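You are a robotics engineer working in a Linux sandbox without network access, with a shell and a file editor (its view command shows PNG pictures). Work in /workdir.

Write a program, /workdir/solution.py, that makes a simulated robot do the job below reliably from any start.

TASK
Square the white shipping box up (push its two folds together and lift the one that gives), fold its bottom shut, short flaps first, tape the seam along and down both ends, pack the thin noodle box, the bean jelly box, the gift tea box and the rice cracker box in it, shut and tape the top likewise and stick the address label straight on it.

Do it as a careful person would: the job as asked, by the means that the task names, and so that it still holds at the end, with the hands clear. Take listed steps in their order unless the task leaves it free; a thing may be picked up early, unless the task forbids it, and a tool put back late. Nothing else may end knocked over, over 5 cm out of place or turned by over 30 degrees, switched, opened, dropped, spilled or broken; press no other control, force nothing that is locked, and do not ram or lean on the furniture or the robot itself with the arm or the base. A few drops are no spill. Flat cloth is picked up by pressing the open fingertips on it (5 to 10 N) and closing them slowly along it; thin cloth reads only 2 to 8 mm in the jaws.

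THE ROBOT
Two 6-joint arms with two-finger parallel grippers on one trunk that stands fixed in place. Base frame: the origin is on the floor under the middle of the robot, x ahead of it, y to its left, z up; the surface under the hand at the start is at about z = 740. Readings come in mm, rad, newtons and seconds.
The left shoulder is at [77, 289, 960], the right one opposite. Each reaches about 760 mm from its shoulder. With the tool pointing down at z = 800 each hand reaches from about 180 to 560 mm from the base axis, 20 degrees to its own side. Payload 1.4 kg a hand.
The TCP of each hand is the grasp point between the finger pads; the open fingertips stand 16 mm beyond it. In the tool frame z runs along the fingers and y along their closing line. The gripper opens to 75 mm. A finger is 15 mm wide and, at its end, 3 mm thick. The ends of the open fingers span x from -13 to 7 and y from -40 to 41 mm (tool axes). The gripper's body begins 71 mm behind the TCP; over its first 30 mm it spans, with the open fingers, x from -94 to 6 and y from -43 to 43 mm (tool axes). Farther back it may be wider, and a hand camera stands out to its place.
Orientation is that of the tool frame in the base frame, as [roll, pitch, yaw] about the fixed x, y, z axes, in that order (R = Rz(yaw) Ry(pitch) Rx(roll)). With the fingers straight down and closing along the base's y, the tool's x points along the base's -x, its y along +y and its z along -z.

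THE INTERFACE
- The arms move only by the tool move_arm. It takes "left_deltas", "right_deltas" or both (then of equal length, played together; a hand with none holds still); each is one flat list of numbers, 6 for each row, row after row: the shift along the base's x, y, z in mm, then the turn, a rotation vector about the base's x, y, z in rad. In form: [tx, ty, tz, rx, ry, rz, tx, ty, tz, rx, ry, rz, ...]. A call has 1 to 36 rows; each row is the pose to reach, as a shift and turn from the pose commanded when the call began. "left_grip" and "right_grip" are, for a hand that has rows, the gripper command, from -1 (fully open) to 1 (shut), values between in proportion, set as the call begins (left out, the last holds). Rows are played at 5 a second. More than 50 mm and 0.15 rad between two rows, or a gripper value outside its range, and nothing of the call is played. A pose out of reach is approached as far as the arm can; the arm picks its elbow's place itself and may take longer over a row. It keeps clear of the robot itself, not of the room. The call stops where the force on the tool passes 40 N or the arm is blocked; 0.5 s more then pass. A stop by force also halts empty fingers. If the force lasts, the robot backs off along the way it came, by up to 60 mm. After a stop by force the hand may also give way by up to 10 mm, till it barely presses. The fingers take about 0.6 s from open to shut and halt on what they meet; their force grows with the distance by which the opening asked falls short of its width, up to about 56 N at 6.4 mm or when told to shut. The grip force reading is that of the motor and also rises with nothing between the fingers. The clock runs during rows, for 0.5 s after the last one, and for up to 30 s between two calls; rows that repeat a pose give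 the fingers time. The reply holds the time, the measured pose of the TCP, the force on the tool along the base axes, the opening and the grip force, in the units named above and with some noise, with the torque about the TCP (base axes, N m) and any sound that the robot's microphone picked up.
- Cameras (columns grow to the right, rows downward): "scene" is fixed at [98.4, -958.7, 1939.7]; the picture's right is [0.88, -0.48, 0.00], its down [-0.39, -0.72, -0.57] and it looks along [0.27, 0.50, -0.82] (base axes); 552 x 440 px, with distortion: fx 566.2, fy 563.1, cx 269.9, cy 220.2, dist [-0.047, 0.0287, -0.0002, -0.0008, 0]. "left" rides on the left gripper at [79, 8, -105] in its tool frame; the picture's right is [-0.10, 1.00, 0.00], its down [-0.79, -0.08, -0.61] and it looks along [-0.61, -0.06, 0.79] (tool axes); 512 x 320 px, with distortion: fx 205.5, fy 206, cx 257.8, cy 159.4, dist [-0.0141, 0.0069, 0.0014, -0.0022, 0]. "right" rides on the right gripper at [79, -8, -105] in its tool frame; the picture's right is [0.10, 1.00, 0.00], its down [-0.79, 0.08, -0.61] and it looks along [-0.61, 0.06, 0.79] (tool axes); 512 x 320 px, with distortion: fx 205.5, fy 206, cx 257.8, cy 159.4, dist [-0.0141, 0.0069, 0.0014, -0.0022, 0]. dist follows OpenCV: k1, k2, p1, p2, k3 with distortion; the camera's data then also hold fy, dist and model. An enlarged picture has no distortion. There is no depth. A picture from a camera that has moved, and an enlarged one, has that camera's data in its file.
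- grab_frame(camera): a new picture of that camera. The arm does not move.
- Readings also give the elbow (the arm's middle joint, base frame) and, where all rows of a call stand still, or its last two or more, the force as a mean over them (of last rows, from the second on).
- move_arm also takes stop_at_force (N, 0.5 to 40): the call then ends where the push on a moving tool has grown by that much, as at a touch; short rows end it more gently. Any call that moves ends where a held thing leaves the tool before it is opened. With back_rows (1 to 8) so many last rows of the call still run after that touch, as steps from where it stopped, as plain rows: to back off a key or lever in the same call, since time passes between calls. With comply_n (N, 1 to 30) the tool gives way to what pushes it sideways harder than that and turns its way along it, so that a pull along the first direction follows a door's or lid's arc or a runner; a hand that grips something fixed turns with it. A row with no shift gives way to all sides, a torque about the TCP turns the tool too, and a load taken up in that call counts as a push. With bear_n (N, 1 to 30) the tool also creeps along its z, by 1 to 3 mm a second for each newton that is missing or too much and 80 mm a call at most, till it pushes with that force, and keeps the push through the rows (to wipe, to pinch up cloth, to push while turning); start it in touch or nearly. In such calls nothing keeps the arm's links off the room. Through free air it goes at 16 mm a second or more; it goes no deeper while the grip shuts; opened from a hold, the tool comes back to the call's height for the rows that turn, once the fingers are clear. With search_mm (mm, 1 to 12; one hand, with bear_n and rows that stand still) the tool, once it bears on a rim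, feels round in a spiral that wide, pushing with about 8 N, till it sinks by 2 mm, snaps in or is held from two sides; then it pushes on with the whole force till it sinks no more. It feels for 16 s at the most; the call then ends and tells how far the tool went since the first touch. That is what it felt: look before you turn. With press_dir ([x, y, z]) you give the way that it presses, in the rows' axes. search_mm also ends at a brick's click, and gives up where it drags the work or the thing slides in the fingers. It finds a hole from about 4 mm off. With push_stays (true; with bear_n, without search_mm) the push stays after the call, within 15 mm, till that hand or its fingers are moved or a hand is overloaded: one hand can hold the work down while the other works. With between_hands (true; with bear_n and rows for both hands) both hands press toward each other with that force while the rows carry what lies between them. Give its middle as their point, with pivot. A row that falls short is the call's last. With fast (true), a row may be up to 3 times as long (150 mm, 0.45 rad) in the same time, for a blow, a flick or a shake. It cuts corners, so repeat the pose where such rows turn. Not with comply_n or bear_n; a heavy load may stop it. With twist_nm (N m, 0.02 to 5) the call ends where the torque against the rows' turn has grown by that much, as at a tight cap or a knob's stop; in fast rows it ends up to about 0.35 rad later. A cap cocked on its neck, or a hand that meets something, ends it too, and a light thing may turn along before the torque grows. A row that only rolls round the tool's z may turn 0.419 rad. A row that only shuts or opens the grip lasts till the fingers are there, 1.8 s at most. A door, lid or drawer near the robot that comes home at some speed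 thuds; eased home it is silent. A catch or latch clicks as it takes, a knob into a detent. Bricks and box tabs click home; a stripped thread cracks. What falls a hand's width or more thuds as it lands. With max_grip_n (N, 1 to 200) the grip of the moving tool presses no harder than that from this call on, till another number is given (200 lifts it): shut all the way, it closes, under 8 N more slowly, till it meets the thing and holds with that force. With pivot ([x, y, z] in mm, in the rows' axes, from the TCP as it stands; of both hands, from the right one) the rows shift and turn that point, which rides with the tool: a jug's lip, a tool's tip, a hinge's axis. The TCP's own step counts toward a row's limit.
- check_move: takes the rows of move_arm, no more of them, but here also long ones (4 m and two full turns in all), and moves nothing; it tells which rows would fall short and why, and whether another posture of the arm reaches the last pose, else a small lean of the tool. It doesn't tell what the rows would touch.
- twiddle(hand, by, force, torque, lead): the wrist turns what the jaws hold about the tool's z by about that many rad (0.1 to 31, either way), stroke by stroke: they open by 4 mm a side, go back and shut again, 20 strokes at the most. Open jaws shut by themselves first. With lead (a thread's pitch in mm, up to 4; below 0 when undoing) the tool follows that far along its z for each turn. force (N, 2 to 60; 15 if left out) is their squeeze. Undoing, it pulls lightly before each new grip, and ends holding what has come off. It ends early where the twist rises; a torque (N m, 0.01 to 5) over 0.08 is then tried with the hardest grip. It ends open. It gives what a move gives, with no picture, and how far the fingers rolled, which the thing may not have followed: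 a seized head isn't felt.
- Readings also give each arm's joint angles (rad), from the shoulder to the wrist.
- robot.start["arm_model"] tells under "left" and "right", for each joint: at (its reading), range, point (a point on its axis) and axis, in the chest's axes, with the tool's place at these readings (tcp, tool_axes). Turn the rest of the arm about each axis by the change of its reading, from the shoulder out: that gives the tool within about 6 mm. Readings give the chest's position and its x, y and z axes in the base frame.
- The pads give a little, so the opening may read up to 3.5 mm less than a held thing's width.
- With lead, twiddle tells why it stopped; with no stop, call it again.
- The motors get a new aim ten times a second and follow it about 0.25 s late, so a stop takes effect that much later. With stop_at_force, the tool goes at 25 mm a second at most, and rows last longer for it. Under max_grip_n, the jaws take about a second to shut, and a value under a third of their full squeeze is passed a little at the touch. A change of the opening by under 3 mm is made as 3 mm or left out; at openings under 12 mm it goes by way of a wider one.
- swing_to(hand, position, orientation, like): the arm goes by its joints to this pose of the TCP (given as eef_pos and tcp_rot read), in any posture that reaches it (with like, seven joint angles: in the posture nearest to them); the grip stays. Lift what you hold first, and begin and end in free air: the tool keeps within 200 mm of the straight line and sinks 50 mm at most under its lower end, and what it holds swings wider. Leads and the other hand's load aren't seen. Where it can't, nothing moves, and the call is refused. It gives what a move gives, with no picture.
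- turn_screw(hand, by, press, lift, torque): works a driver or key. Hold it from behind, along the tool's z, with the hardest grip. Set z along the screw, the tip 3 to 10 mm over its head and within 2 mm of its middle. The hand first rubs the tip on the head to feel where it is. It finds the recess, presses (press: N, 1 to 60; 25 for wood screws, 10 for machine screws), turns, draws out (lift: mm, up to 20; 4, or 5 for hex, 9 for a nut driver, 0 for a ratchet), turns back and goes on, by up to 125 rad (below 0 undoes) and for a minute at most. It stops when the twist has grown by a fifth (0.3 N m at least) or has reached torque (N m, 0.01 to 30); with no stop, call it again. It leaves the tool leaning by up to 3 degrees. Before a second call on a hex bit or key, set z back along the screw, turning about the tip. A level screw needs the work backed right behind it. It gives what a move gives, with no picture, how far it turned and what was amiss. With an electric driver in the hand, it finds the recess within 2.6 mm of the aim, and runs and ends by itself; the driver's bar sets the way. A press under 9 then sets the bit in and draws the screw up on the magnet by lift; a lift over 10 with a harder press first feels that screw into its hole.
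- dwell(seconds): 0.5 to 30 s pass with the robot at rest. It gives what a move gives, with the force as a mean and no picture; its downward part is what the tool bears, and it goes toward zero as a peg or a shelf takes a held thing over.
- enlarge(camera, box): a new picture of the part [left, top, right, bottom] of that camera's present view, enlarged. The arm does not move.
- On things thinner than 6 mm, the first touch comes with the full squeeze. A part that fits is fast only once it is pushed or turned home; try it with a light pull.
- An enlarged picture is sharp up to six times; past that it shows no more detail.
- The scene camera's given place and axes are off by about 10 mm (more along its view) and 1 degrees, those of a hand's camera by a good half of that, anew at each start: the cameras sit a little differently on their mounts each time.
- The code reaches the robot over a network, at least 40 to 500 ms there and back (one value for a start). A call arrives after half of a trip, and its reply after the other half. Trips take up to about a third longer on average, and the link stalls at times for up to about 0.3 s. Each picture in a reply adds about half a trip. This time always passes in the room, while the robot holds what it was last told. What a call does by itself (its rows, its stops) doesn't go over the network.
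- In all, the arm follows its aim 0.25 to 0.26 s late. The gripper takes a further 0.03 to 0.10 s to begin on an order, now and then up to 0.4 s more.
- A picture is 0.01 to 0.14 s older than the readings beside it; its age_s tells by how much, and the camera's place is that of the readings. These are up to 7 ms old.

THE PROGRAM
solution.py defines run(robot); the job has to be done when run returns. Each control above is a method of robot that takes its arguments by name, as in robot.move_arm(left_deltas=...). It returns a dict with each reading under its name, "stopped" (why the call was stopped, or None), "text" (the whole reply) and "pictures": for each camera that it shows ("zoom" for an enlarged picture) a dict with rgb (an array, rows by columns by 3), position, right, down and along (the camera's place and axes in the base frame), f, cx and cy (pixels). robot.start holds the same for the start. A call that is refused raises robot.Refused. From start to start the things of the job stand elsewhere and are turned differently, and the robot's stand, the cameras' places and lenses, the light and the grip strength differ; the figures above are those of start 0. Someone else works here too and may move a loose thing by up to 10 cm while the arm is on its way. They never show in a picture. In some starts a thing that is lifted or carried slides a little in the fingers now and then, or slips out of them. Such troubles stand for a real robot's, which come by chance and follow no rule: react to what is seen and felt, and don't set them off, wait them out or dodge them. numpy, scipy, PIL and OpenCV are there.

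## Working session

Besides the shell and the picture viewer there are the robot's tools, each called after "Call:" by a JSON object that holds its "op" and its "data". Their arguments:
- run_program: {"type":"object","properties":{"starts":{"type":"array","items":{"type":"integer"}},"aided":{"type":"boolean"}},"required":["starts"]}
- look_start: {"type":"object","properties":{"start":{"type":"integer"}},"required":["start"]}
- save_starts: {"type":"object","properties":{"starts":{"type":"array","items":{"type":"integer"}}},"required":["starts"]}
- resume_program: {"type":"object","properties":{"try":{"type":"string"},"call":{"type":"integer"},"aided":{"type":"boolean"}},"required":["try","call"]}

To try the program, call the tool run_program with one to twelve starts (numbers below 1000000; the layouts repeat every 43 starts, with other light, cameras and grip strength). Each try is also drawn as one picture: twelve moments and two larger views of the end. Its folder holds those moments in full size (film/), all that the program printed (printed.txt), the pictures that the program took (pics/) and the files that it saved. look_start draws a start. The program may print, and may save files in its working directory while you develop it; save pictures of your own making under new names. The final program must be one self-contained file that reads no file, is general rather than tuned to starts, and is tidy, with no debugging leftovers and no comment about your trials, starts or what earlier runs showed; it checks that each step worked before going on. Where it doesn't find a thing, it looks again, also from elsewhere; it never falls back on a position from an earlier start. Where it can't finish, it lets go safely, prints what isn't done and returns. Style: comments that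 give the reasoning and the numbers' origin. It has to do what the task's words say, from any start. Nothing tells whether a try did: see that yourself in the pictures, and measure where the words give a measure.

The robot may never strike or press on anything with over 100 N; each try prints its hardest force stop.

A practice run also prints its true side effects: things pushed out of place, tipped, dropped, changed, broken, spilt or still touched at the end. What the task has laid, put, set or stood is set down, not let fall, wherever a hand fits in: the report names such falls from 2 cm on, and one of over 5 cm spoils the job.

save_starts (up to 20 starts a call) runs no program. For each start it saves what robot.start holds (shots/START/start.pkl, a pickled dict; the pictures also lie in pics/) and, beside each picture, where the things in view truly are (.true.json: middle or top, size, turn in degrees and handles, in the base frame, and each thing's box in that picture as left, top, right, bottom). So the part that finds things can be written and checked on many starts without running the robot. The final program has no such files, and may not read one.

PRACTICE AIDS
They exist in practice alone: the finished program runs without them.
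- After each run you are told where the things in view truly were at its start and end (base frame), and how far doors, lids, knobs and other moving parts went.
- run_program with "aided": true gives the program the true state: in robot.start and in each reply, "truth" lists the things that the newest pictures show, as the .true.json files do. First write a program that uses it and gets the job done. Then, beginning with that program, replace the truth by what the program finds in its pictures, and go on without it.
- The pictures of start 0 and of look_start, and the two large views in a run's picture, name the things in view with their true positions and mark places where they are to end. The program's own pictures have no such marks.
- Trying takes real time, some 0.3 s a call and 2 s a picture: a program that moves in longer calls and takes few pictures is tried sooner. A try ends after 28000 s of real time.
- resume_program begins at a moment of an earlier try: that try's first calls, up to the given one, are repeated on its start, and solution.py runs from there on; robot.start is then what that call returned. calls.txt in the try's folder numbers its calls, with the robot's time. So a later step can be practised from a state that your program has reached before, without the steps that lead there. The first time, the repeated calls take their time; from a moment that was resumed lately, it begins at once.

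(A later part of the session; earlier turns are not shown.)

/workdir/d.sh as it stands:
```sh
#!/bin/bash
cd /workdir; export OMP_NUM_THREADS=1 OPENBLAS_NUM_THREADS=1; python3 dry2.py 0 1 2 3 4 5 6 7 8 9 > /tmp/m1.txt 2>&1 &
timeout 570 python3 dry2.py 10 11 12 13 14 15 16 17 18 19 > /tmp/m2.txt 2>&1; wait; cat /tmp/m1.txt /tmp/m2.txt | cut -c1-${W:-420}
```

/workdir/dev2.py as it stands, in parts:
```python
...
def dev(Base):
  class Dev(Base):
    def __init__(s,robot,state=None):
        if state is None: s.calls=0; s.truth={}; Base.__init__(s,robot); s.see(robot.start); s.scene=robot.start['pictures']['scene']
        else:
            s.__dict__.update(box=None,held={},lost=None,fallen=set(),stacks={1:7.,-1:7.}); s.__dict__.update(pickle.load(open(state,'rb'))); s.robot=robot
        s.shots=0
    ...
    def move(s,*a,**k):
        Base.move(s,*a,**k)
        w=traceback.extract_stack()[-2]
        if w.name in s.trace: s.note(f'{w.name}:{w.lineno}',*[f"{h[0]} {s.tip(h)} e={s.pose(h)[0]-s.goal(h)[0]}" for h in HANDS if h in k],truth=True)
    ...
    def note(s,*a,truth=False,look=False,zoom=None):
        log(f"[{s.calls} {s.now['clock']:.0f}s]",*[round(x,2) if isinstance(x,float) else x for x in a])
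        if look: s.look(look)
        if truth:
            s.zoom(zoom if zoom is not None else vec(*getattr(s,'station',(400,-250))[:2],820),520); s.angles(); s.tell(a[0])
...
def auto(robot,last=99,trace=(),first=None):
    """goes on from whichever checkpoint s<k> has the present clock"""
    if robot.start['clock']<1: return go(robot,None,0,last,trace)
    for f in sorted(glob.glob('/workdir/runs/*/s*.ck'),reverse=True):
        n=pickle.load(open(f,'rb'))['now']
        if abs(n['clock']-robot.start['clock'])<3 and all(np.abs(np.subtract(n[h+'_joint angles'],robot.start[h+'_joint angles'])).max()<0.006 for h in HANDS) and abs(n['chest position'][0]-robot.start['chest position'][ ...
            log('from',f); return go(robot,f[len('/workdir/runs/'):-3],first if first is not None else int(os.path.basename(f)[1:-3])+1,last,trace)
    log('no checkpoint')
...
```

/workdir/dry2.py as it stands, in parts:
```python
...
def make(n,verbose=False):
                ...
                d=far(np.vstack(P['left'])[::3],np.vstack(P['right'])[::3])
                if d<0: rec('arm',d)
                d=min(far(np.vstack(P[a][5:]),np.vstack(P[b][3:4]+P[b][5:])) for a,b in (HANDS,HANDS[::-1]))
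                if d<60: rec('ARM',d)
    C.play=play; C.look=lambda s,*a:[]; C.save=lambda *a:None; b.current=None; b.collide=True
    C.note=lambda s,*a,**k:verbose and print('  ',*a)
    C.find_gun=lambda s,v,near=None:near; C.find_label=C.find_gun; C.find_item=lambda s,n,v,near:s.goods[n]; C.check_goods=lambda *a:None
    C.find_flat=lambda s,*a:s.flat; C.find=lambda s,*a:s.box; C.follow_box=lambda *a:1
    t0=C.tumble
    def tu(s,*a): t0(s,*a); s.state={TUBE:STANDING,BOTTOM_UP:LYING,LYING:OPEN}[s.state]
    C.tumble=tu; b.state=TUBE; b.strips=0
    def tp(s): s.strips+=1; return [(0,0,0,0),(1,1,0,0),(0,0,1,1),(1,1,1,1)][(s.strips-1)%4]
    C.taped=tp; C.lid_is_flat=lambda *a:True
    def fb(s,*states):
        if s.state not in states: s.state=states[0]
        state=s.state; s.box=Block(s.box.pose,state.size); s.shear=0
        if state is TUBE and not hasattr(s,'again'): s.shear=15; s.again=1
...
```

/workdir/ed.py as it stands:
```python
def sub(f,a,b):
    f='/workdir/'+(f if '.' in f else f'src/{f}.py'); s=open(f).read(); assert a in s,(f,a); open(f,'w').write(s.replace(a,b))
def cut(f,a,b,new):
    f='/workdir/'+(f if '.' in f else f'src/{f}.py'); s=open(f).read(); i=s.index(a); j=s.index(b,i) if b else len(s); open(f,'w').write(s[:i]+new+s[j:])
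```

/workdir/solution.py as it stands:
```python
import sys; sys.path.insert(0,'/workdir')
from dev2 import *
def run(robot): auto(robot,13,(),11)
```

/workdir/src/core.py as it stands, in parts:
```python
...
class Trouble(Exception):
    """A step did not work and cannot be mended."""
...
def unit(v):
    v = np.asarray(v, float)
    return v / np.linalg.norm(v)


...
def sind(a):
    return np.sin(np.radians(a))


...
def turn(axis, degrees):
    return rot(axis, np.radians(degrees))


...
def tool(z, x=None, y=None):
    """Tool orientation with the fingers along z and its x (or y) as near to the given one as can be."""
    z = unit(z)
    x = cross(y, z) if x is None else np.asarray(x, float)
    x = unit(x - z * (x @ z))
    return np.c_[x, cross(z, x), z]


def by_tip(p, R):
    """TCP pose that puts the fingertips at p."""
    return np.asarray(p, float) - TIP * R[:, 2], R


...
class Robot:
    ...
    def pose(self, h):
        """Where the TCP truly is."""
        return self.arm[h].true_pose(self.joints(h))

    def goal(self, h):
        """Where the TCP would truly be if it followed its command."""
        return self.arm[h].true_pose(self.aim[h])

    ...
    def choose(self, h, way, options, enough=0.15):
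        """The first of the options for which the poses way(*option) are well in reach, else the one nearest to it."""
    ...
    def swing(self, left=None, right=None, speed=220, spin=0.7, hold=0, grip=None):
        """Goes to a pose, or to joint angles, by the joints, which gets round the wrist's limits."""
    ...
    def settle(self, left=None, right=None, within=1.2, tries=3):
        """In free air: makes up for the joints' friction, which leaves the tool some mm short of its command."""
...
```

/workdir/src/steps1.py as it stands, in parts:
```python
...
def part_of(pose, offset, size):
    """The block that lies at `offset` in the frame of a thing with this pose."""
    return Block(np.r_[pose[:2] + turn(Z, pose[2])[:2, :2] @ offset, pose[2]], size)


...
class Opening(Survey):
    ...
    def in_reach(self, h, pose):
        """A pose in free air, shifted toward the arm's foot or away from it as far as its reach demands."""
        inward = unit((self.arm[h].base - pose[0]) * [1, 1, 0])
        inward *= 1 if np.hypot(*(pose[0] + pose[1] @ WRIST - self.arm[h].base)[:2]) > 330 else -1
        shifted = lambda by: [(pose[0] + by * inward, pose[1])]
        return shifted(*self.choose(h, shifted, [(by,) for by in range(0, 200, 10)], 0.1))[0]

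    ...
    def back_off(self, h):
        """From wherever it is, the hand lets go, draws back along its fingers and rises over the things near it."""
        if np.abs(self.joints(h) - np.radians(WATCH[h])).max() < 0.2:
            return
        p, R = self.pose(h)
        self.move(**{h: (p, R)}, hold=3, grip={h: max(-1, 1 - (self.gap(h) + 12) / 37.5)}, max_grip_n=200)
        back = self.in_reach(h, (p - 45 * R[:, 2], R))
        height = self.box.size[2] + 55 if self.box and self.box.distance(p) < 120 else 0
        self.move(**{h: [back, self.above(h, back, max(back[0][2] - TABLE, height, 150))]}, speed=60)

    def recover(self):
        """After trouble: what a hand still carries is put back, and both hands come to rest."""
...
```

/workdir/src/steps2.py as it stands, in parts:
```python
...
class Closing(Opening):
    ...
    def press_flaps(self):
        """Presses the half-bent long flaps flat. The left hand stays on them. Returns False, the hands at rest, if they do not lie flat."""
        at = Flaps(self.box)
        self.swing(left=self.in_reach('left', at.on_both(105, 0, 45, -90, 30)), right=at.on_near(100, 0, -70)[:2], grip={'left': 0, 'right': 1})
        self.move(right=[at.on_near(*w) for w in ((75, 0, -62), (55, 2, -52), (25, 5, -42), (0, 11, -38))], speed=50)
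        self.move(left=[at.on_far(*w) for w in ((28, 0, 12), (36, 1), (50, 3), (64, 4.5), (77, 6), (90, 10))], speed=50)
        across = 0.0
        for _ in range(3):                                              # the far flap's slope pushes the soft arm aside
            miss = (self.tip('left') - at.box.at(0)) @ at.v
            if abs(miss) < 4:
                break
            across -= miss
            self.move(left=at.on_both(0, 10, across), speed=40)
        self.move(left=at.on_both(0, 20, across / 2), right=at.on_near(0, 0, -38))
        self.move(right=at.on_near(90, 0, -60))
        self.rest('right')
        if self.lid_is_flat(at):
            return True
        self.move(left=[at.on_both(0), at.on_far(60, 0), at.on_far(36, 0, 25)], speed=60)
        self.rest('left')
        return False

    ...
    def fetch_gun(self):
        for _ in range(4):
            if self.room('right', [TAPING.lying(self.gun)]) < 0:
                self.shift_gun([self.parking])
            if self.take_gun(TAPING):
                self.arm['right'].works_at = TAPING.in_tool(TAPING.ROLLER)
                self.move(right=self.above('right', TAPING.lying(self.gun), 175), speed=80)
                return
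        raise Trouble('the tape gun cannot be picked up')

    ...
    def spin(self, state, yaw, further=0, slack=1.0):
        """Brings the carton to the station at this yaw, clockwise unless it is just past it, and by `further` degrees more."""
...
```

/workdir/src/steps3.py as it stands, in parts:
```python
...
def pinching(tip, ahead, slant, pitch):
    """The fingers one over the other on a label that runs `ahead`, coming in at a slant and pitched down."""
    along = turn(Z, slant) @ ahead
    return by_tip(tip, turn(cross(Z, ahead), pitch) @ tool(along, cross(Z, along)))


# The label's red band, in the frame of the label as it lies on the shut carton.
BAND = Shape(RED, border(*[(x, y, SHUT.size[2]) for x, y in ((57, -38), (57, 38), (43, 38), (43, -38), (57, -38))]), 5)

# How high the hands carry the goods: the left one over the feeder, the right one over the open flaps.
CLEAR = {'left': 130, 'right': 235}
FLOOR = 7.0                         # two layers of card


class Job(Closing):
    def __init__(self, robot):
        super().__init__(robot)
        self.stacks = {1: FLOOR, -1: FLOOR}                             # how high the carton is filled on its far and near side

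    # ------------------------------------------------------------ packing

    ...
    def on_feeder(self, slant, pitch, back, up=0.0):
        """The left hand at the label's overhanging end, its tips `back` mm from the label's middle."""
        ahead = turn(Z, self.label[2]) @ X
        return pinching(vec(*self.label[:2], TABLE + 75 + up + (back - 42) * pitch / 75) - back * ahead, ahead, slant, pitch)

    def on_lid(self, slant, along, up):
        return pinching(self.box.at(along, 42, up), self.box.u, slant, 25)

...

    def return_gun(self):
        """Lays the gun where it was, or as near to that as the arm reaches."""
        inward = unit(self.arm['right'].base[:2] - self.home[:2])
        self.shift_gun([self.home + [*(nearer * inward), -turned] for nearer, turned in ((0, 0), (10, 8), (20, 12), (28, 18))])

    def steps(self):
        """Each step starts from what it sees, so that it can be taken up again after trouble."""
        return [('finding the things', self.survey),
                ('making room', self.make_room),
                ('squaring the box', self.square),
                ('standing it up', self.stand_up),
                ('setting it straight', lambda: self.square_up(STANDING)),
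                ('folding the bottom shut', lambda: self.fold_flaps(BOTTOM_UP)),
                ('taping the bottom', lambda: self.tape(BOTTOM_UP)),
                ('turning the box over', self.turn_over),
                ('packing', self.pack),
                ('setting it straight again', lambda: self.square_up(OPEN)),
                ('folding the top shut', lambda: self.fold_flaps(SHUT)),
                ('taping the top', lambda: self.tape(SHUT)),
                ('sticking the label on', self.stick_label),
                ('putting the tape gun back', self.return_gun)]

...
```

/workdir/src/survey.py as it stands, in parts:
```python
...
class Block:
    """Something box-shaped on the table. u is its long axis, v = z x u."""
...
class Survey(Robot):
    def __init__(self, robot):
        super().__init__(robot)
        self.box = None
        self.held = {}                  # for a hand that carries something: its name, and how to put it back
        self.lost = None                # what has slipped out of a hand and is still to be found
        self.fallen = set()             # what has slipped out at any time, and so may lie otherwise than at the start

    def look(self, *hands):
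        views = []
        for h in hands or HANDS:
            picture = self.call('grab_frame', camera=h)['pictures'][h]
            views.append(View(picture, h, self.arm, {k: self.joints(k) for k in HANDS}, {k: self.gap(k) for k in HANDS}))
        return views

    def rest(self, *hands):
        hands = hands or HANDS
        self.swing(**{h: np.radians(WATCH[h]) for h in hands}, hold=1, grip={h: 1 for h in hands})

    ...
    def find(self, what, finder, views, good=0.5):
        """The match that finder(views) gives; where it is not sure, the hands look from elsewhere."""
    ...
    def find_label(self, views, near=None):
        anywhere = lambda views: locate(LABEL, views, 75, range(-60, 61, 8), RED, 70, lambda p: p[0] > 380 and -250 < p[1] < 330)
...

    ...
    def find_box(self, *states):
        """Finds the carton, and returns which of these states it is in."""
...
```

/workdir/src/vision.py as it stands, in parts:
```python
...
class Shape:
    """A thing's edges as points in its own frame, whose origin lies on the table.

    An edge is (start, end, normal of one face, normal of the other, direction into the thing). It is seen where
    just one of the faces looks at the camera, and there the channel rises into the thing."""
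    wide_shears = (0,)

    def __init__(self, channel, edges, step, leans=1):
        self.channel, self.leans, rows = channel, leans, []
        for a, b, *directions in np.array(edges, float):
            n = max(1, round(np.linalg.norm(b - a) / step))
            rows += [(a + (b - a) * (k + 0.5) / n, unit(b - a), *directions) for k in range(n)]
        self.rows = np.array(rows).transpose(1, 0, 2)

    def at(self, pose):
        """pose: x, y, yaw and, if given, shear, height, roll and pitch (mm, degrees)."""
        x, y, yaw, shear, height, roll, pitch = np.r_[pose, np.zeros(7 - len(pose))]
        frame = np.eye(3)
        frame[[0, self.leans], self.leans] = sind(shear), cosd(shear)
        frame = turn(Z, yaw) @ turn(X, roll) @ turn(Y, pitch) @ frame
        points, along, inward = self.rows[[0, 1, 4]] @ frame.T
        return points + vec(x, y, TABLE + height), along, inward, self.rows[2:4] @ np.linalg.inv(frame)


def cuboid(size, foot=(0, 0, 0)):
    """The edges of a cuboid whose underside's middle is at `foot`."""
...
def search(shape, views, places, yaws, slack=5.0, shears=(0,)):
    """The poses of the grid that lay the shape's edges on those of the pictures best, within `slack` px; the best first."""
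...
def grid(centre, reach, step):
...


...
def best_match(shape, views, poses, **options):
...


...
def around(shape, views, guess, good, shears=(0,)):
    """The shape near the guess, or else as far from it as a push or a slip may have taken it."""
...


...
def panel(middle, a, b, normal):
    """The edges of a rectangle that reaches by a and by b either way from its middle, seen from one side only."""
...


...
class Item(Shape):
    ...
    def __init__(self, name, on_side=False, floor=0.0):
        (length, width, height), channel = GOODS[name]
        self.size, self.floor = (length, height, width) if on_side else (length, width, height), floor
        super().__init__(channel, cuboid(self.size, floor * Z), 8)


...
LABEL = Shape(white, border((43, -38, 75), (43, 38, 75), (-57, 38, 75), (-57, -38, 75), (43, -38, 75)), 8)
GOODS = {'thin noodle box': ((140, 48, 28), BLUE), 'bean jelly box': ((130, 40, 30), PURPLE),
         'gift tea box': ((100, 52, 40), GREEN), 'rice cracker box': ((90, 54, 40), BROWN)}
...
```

```bash
cd /workdir && python3 - <<'E'
from ed import *
sub('vision','''    def __init__(self, channel, edges, step, leans=1):
        self.channel, self.leans, rows = channel, leans, []''','''    def __init__(self, channel, edges, step, leans=1, floor=0.0):
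        self.channel, self.leans, self.floor, rows = channel, leans, floor, []''')
sub('vision',"vec(x, y, TABLE + height), along","vec(x, y, TABLE + self.floor + height), along")
sub('vision',"whose origin lies on the table.","whose origin lies `floor` mm over the table.")
sub('vision','''        self.size, self.floor = (length, height, width) if on_side else (length, width, height), floor
        super().__init__(channel, cuboid(self.size, floor * Z), 8)''','''        self.size = (length, height, width) if on_side else (length, width, height)
        super().__init__(channel, cuboid(self.size), 8, floor=floor)''')
sub('vision','''GOODS = {''','''# That band on the shut carton, in the label's frame; and by itself, drooping by 45 degrees from the hand that holds the label.
BAND = Shape(RED, panel(50 * X, 7 * X, 38 * Y, Z), 4, floor=SHUT.size[2])
HANGING_BAND = Shape(RED, panel(0 * X, 7 * unit(X - Z), 38 * Y, X + Z), 4, floor=SHUT.size[2] + 22)
GOODS = {''')
cut('steps3',"# The label's red band, in the frame","# How high the hands","")
sub('steps3',"""how high the carton is filled on its far and near side
""","""how high the carton is filled on its far and near side
        self.label_laid = False
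""")
sub('survey',"""        self.lost = None                # what""","""        self.slant = None               # while the left hand holds the label: the angle of the fingers to it
        self.lost = None                # what""")
sub('steps1',"""        self.move(**{h: (p, R)}, hold=3, grip={h: max(-1, 1 - (self.gap(h) + 12) / 37.5)}, max_grip_n=200)
""","""        if h == 'right' or self.slant is None:
            self.move(**{h: (p, R)}, hold=3, grip={h: max(-1, 1 - (self.gap(h) + 12) / 37.5)}, max_grip_n=200)
""")
cut('steps3','    def on_lid(self','    def return_gun(','''    def on_lid(self, slant, along, up, across=BESIDE):
        return pinching(self.box.at(along, across, up), self.box.u, slant, 25)

    def take_label(self):
        """Pinches the label's free end, which overhangs by 25 mm, and peels it off the feeder."""
        def ease(how):
            taking = [self.on_feeder(*how, *at) for at in ((80, 40), (72,), (40,))]
            room = min(self.room('left', taking, 30), self.room('left', [self.on_lid(how[0], -22, 80), self.on_lid(how[0], -39, 12)]))
            spare = min(self.spare('left', pose, [self.box], 30) for pose in taking)
            return min(room / 0.1, spare / 15, 1) - abs(how[0] + 25) / 200 - how[1] / 100

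        for _ in range(3):
            before, how = self.label, max(product(range(-65, -24, 10), (15, 24, 33)), key=ease)
            self.swing(left=self.in_reach('left', self.on_feeder(*how, 90, 60)), hold=1, grip={'left': 0.2})
            self.label = self.find_label(self.look(), self.label)
            if np.abs(self.label - before).max() < 10:
                break
        self.note('label', self.label, how, ease(how))  #dev
        for back, speed in ((72, 150), (40, 40)):
            self.move(left=self.on_feeder(*how, back), speed=speed)
            self.settle(left=self.on_feeder(*how, back))
        self.grip('left', 1, 8, max_grip_n=30)
        self.slant = how[0]
        self.move(left=self.on_feeder(*how, 48, 14), speed=20)
        self.move(left=self.in_reach('left', self.on_feeder(*how, 90, 65)), speed=30)
        self.note('label off', truth=True)  #dev

    def hang_label(self):
        """Holds the label over its place. It may have turned in the fingers, so the right hand looks and the left makes up for it.

        Returns how far beside the seam the left fingertips then are."""
        box, across = self.box, BESIDE
        looking = lambda lean, camera: [by_tip(box.at(55, BESIDE, 100) - 40 * turn(Z, camera) @ box.u, tool(lean * box.u - Z, turn(Z, camera) @ box.u))]
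        self.swing(left=self.on_lid(self.slant, -22, 80))
        self.swing(right=looking(*self.choose('right', looking, product((0, 0.2, 0.4), (-100, -130, -160))))[0], hold=1, grip={'right': -1})
        for _ in range(4):
            self.move(left=self.on_lid(self.slant, -22, 80, across), speed=40)
            self.settle(left=self.on_lid(self.slant, -22, 80, across))
            views, place = self.look('right'), box.at(50, BESIDE)
            poses = search(HANGING_BAND, views, grid(place, 44, 4), box.yaw + np.arange(-24, 25, 3), 4)
            band = best_match(HANGING_BAND, views, poses, spread=(15, 15, 8, 0, 12, 2, 12))
            turned, off = band.pose[2] - box.yaw, (band.pose[:2] - place[:2]) @ box.v[:2]
            self.note('hanging', band.pose, band.hits, band.seen, turned, off, self.slant, across)  #dev
            if band.hits < 18:
                self.slant = None
                raise Trouble('the label is not in the hand')
            if abs(turned) < 1.5 and abs(off) < 3:
                break
            self.slant -= turned
            across += 90 * sind(turned) - off                           # the band is 90 mm from the fingertips
        return across

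    def on_label(self, label, along, up, push=0.0):
        return (*by_tip(label.at(along, 0, up), tool(0.2 * label.u - Z, -label.u)), -push * Z)

    def lay_label(self):
        """As the instruction card shows it: on top, along the seam and beside it."""
        if self.label_laid:
            return
        if self.slant is None:
            self.spin(SHUT, -3, slack=1.3)                              # the seam now points where the left hand can lay the label
            self.take_label()
        across = self.hang_label()
        slant, self.slant, self.label_laid = self.slant, None, True
        # The far end droops and lands first; the hand then draws back as it sinks, so that the label lies down taut.
        self.move(left=[self.on_lid(slant, *w, across) for w in ((-21, 58), (-30, 40), (-36, 25), (-39, 12))], speed=30)
        label = part_of(self.box.pose, (0, BESIDE), self.box.size)
        self.swing(right=self.on_label(label, 45, 70)[:2], grip={'right': -0.3})
        self.move(right=[self.on_label(label, along, *w) for along in (45, 15, 5) for w in ((13,), (0, 6), (0, 6), (13,))][:-1], speed=60)
        self.grip('left', 0.75, max_grip_n=200)
        p, R = self.goal('left')
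        self.move(left=(p - 29 * R[:, 2] + 3 * Z, R), speed=25)
        self.move(left=(p - 29 * R[:, 2] + 60 * (label.v + Z), R), speed=80)
        self.rest('left')
        self.move(right=[self.on_label(label, 5, 0), self.on_label(label, 5, 70)], speed=60)
        self.rest()

    def smooth_label(self):
        """Strokes the label down from end to end, along its edges and along its middle."""
        self.find_box(SHUT)
        guess = part_of(self.box.pose, (0, BESIDE), self.box.size).pose
        label = Block(self.find('the label on the carton', lambda views: around(BAND, views, guess, 0.5), self.look()).pose, self.box.size)
        self.note('band', label.pose, self.box.pose, (label.c - self.box.c) @ self.box.v, truth=True)  #dev
        self.swing(right=self.on_label(label, 50, 60)[:2])
        for grip in (-0.3, 0.55):
            self.move(right=self.on_label(label, 50, 15), grip={'right': grip}, hold=2)
            self.move(right=[self.on_label(label, *w) for w in ((50, 0), (50, 0, 6), (-50, 0, 6), (-50, 0), (-50, 25))], speed=45)
        self.move(right=self.on_label(label, -20, 80))
        self.rest()
        if abs(label.yaw - self.box.yaw) > 8:
            print('The label is not quite straight.')

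''')
sub('steps3',"FLOOR = 7.0                         # two layers of card\n","FLOOR = 7.0                         # two layers of card\nBESIDE = 42.0                       # the label's middle from the seam: 76 mm wide, it fits on one flap\n")
sub('steps3',"""('sticking the label on', self.stick_label),
""","""('laying the label on', self.lay_label),
                ('smoothing it down', self.smooth_label),
""")
sub('steps3',"""        for _ in range(4):
            try:
                step()""","""        for tries_left in (3, 2, 1, 0):
            try:
                step()""")
sub('steps3',"""            for _ in range(3):
                try:
                    self.recover()""","""            if not tries_left:
                self.slant = None                                       # the label is let go, too
            for _ in range(3):
                try:
                    self.recover()""")
sub('dev2.py',"box=None,held={}","box=None,slant=None,label_laid=False,held={}")
sub('dry2.py',"    t0=C.tumble","""    import steps3,types
    steps3.search=lambda *a:0; steps3.best_match=lambda *a,**k:types.SimpleNamespace(pose=np.r_[b.box.at(50,42)[:2],b.box.yaw],hits=30,seen=30)
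    t0=C.tumble""")
E
cat > build.py <<'E'
"""src/*.py -> one self-contained file"""
import re,sys
head='''"""Squares, folds, tapes, packs and labels a shipping box with two soft arms and their hand cameras.

The arms are first calibrated on the flat carton, whose outline is known; after that everything is found by fitting
its edges to the pictures. Forces come from commanding the soft joints past the contact by a computed amount.
Units are mm, degrees and newtons unless a comment says otherwise. The things' sizes were measured in pictures of them.
"""
'''
out=[head]
for m in ('core','vision','survey','steps1','steps2','steps3'):
    L=[l for l in open(f'/workdir/src/{m}.py') if not l.rstrip().endswith('#dev') and not re.match(r'from (core|vision|survey|steps\d) import',l)]
    out.append(''.join(L).strip('\n')+'\n')
open(sys.argv[1] if len(sys.argv)>1 else '/workdir/solution.py','w').write(out[0]+'\n\n'.join(out[1:]))
E
python3 build.py /tmp/final.py && python3 -c "import sys; sys.path.insert(0,'/tmp'); import final; print(final.run)" && wc -l /tmp/final.py; python3 -m pyflakes /tmp/final.py 2>&1 | head; W=300 ./d.sh | cut -c1-8,60-
```

```text
<function run at 0x7fb6c1c493a0>
1960 /tmp/final.py
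python3.13: No module named pyflakes
0 ok 116 pj pt hc pc  hang_label:254 r ARM 40; hang_label:256 l ARM 40; lay_label:285 l ARM 42 (11s)
1 ok 122 hj pj ht pt hc pc  hang_label:254 r ARM 46; hang_label:256 l ARM 46; lay_label:285 l ARM 48 (10s)
2 ok 121 hj pj ht pt hc pc  hang_label:254 r ARM 46; hang_label:256 l ARM 46; lay_label:285 l ARM 48 (11s)
3 ok 118 pj ht pt hc pc  hang_label:254 r ARM 46; hang_label:256 l ARM 46; lay_label:285 l ARM 48 (10s)
4 ok 118 hj pj ht pt pc  crack_open:341 l j3 0.0; hang_label:254 r ARM 38; hang_label:256 l ARM 38; lay_label:285 l ARM 41 (11s)
5 ok 122 pt hc pc dn 1hn pn  hang_label:254 r ARM 40; hang_label:256 l ARM 40; lay_label:285 l ARM 42 (11s)
6 ok 122 hj pj ht pt hc pc  hang_label:254 r ARM 46; hang_label:256 l ARM 46; lay_label:285 l ARM 48 (10s)
7 ok 117 pn ht pt pc  crack_open:341 l j3 0.0; hang_label:254 r ARM 35; hang_label:256 l ARM 35; lay_label:285 l ARM 38; lay_label:287 r ARM 53; lay_label:288 r ARM 55; lay_label:291 l ARM 52; lay_label:292 l ARM 58 (11s)
8 ok 116 pj pt hc pc  hang_label:254 r ARM 35; hang_label:256 l ARM 35; lay_label:285 l ARM 38; lay_label:287 r ARM 54; lay_label:288 r ARM 56; lay_label:291 l ARM 52; lay_label:292 l ARM 58 (10s)
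9 ok 119 pj ht pt hc pc  hang_label:254 r ARM 37; hang_label:256 l ARM 37; lay_label:285 l ARM 40; lay_label:287 r ARM 58; lay_label:291 l ARM 58 (10s)
10 ok 11n pj ht pt hc pc  hang_label:254 r ARM 43; hang_label:256 l ARM 43; lay_label:285 l ARM 45 (10s)
11 ok 11n pj ht pt hc pc  hang_label:254 r ARM 37; hang_label:256 l ARM 37; lay_label:285 l ARM 40; lay_label:287 r ARM 58; lay_label:291 l ARM 59 (10s)
12 ok 11n pj ht pt hc pc  hang_label:254 r ARM 46; hang_label:256 l ARM 46; lay_label:285 l ARM 48 (10s)
13 ok 11n hj pj pt hc pc  hang_label:254 r ARM 40; hang_label:256 l ARM 40; lay_label:285 l ARM 42 (10s)
14 ok 11n pj ht pt hc pc  hang_label:254 r ARM 39; hang_label:256 l ARM 39; lay_label:285 l ARM 42 (10s)
15 ok 12n hj pj ht pt hc pc  hang_label:254 r ARM 46; hang_label:256 l ARM 46; lay_label:285 l ARM 49 (10s)
16 ok 12n hj pj ht pt hc pc  hang_label:254 r ARM 44; hang_label:256 l ARM 44; lay_label:285 l ARM 47 (10s)
17 ok 11n pn ht pt hc pc  hang_label:254 r ARM 46; hang_label:256 l ARM 46; lay_label:285 l ARM 49 (10s)
18 ok 12n hj pj ht pt hc pc  hang_label:254 r ARM 46; hang_label:256 l ARM 46; lay_label:285 l ARM 48 (10s)
19 ok 12n ht pt hc pc dj 1hj pj  hang_label:254 r ARM 46; hang_label:256 l ARM 46; lay_label:285 l ARM 48 (10s)
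```

```bash
cd /workdir && python3 - <<'E'
from ed import *
sub('steps3',"(-100, -130, -160)","(100, 130, 160)")
sub('steps3',"""looking = lambda lean, camera: [by_tip(box.at(55, BESIDE, 100) - 40 * turn(Z, camera) @ box.u, tool(lean * box.u - Z, turn(Z, camera) @ box.u))]
""","""
        def looking(lean, camera):
            side = turn(Z, camera) @ box.u
            return [by_tip(box.at(55, BESIDE, 100) - 40 * side, tool(lean * box.u - Z, side))]

""")
sub('steps3',"        box, across = self.box, BESIDE\n        \n","        box, across = self.box, BESIDE\n\n")
E
python3 dry2.py 0 7 14 19 | cut -c1-8,60-
cat > solution.py <<'E'
import sys; sys.path.insert(0,'/workdir')
from dev2 import *
def run(robot): auto(robot)
E
```

```text
0 ok 116 pj pt hc pc   (10s)
7 ok 117 pn ht pt pc  crack_open:341 l j3 0.0; lay_label:291 r ARM 60; lay_label:292 r ARM 55; lay_label:295 l ARM 52; lay_label:296 l ARM 58 (10s)
14 ok 11n pj ht pt hc pc   (10s)
19 ok 12n ht pt hc pc dj 1hj pj   (10s)
```

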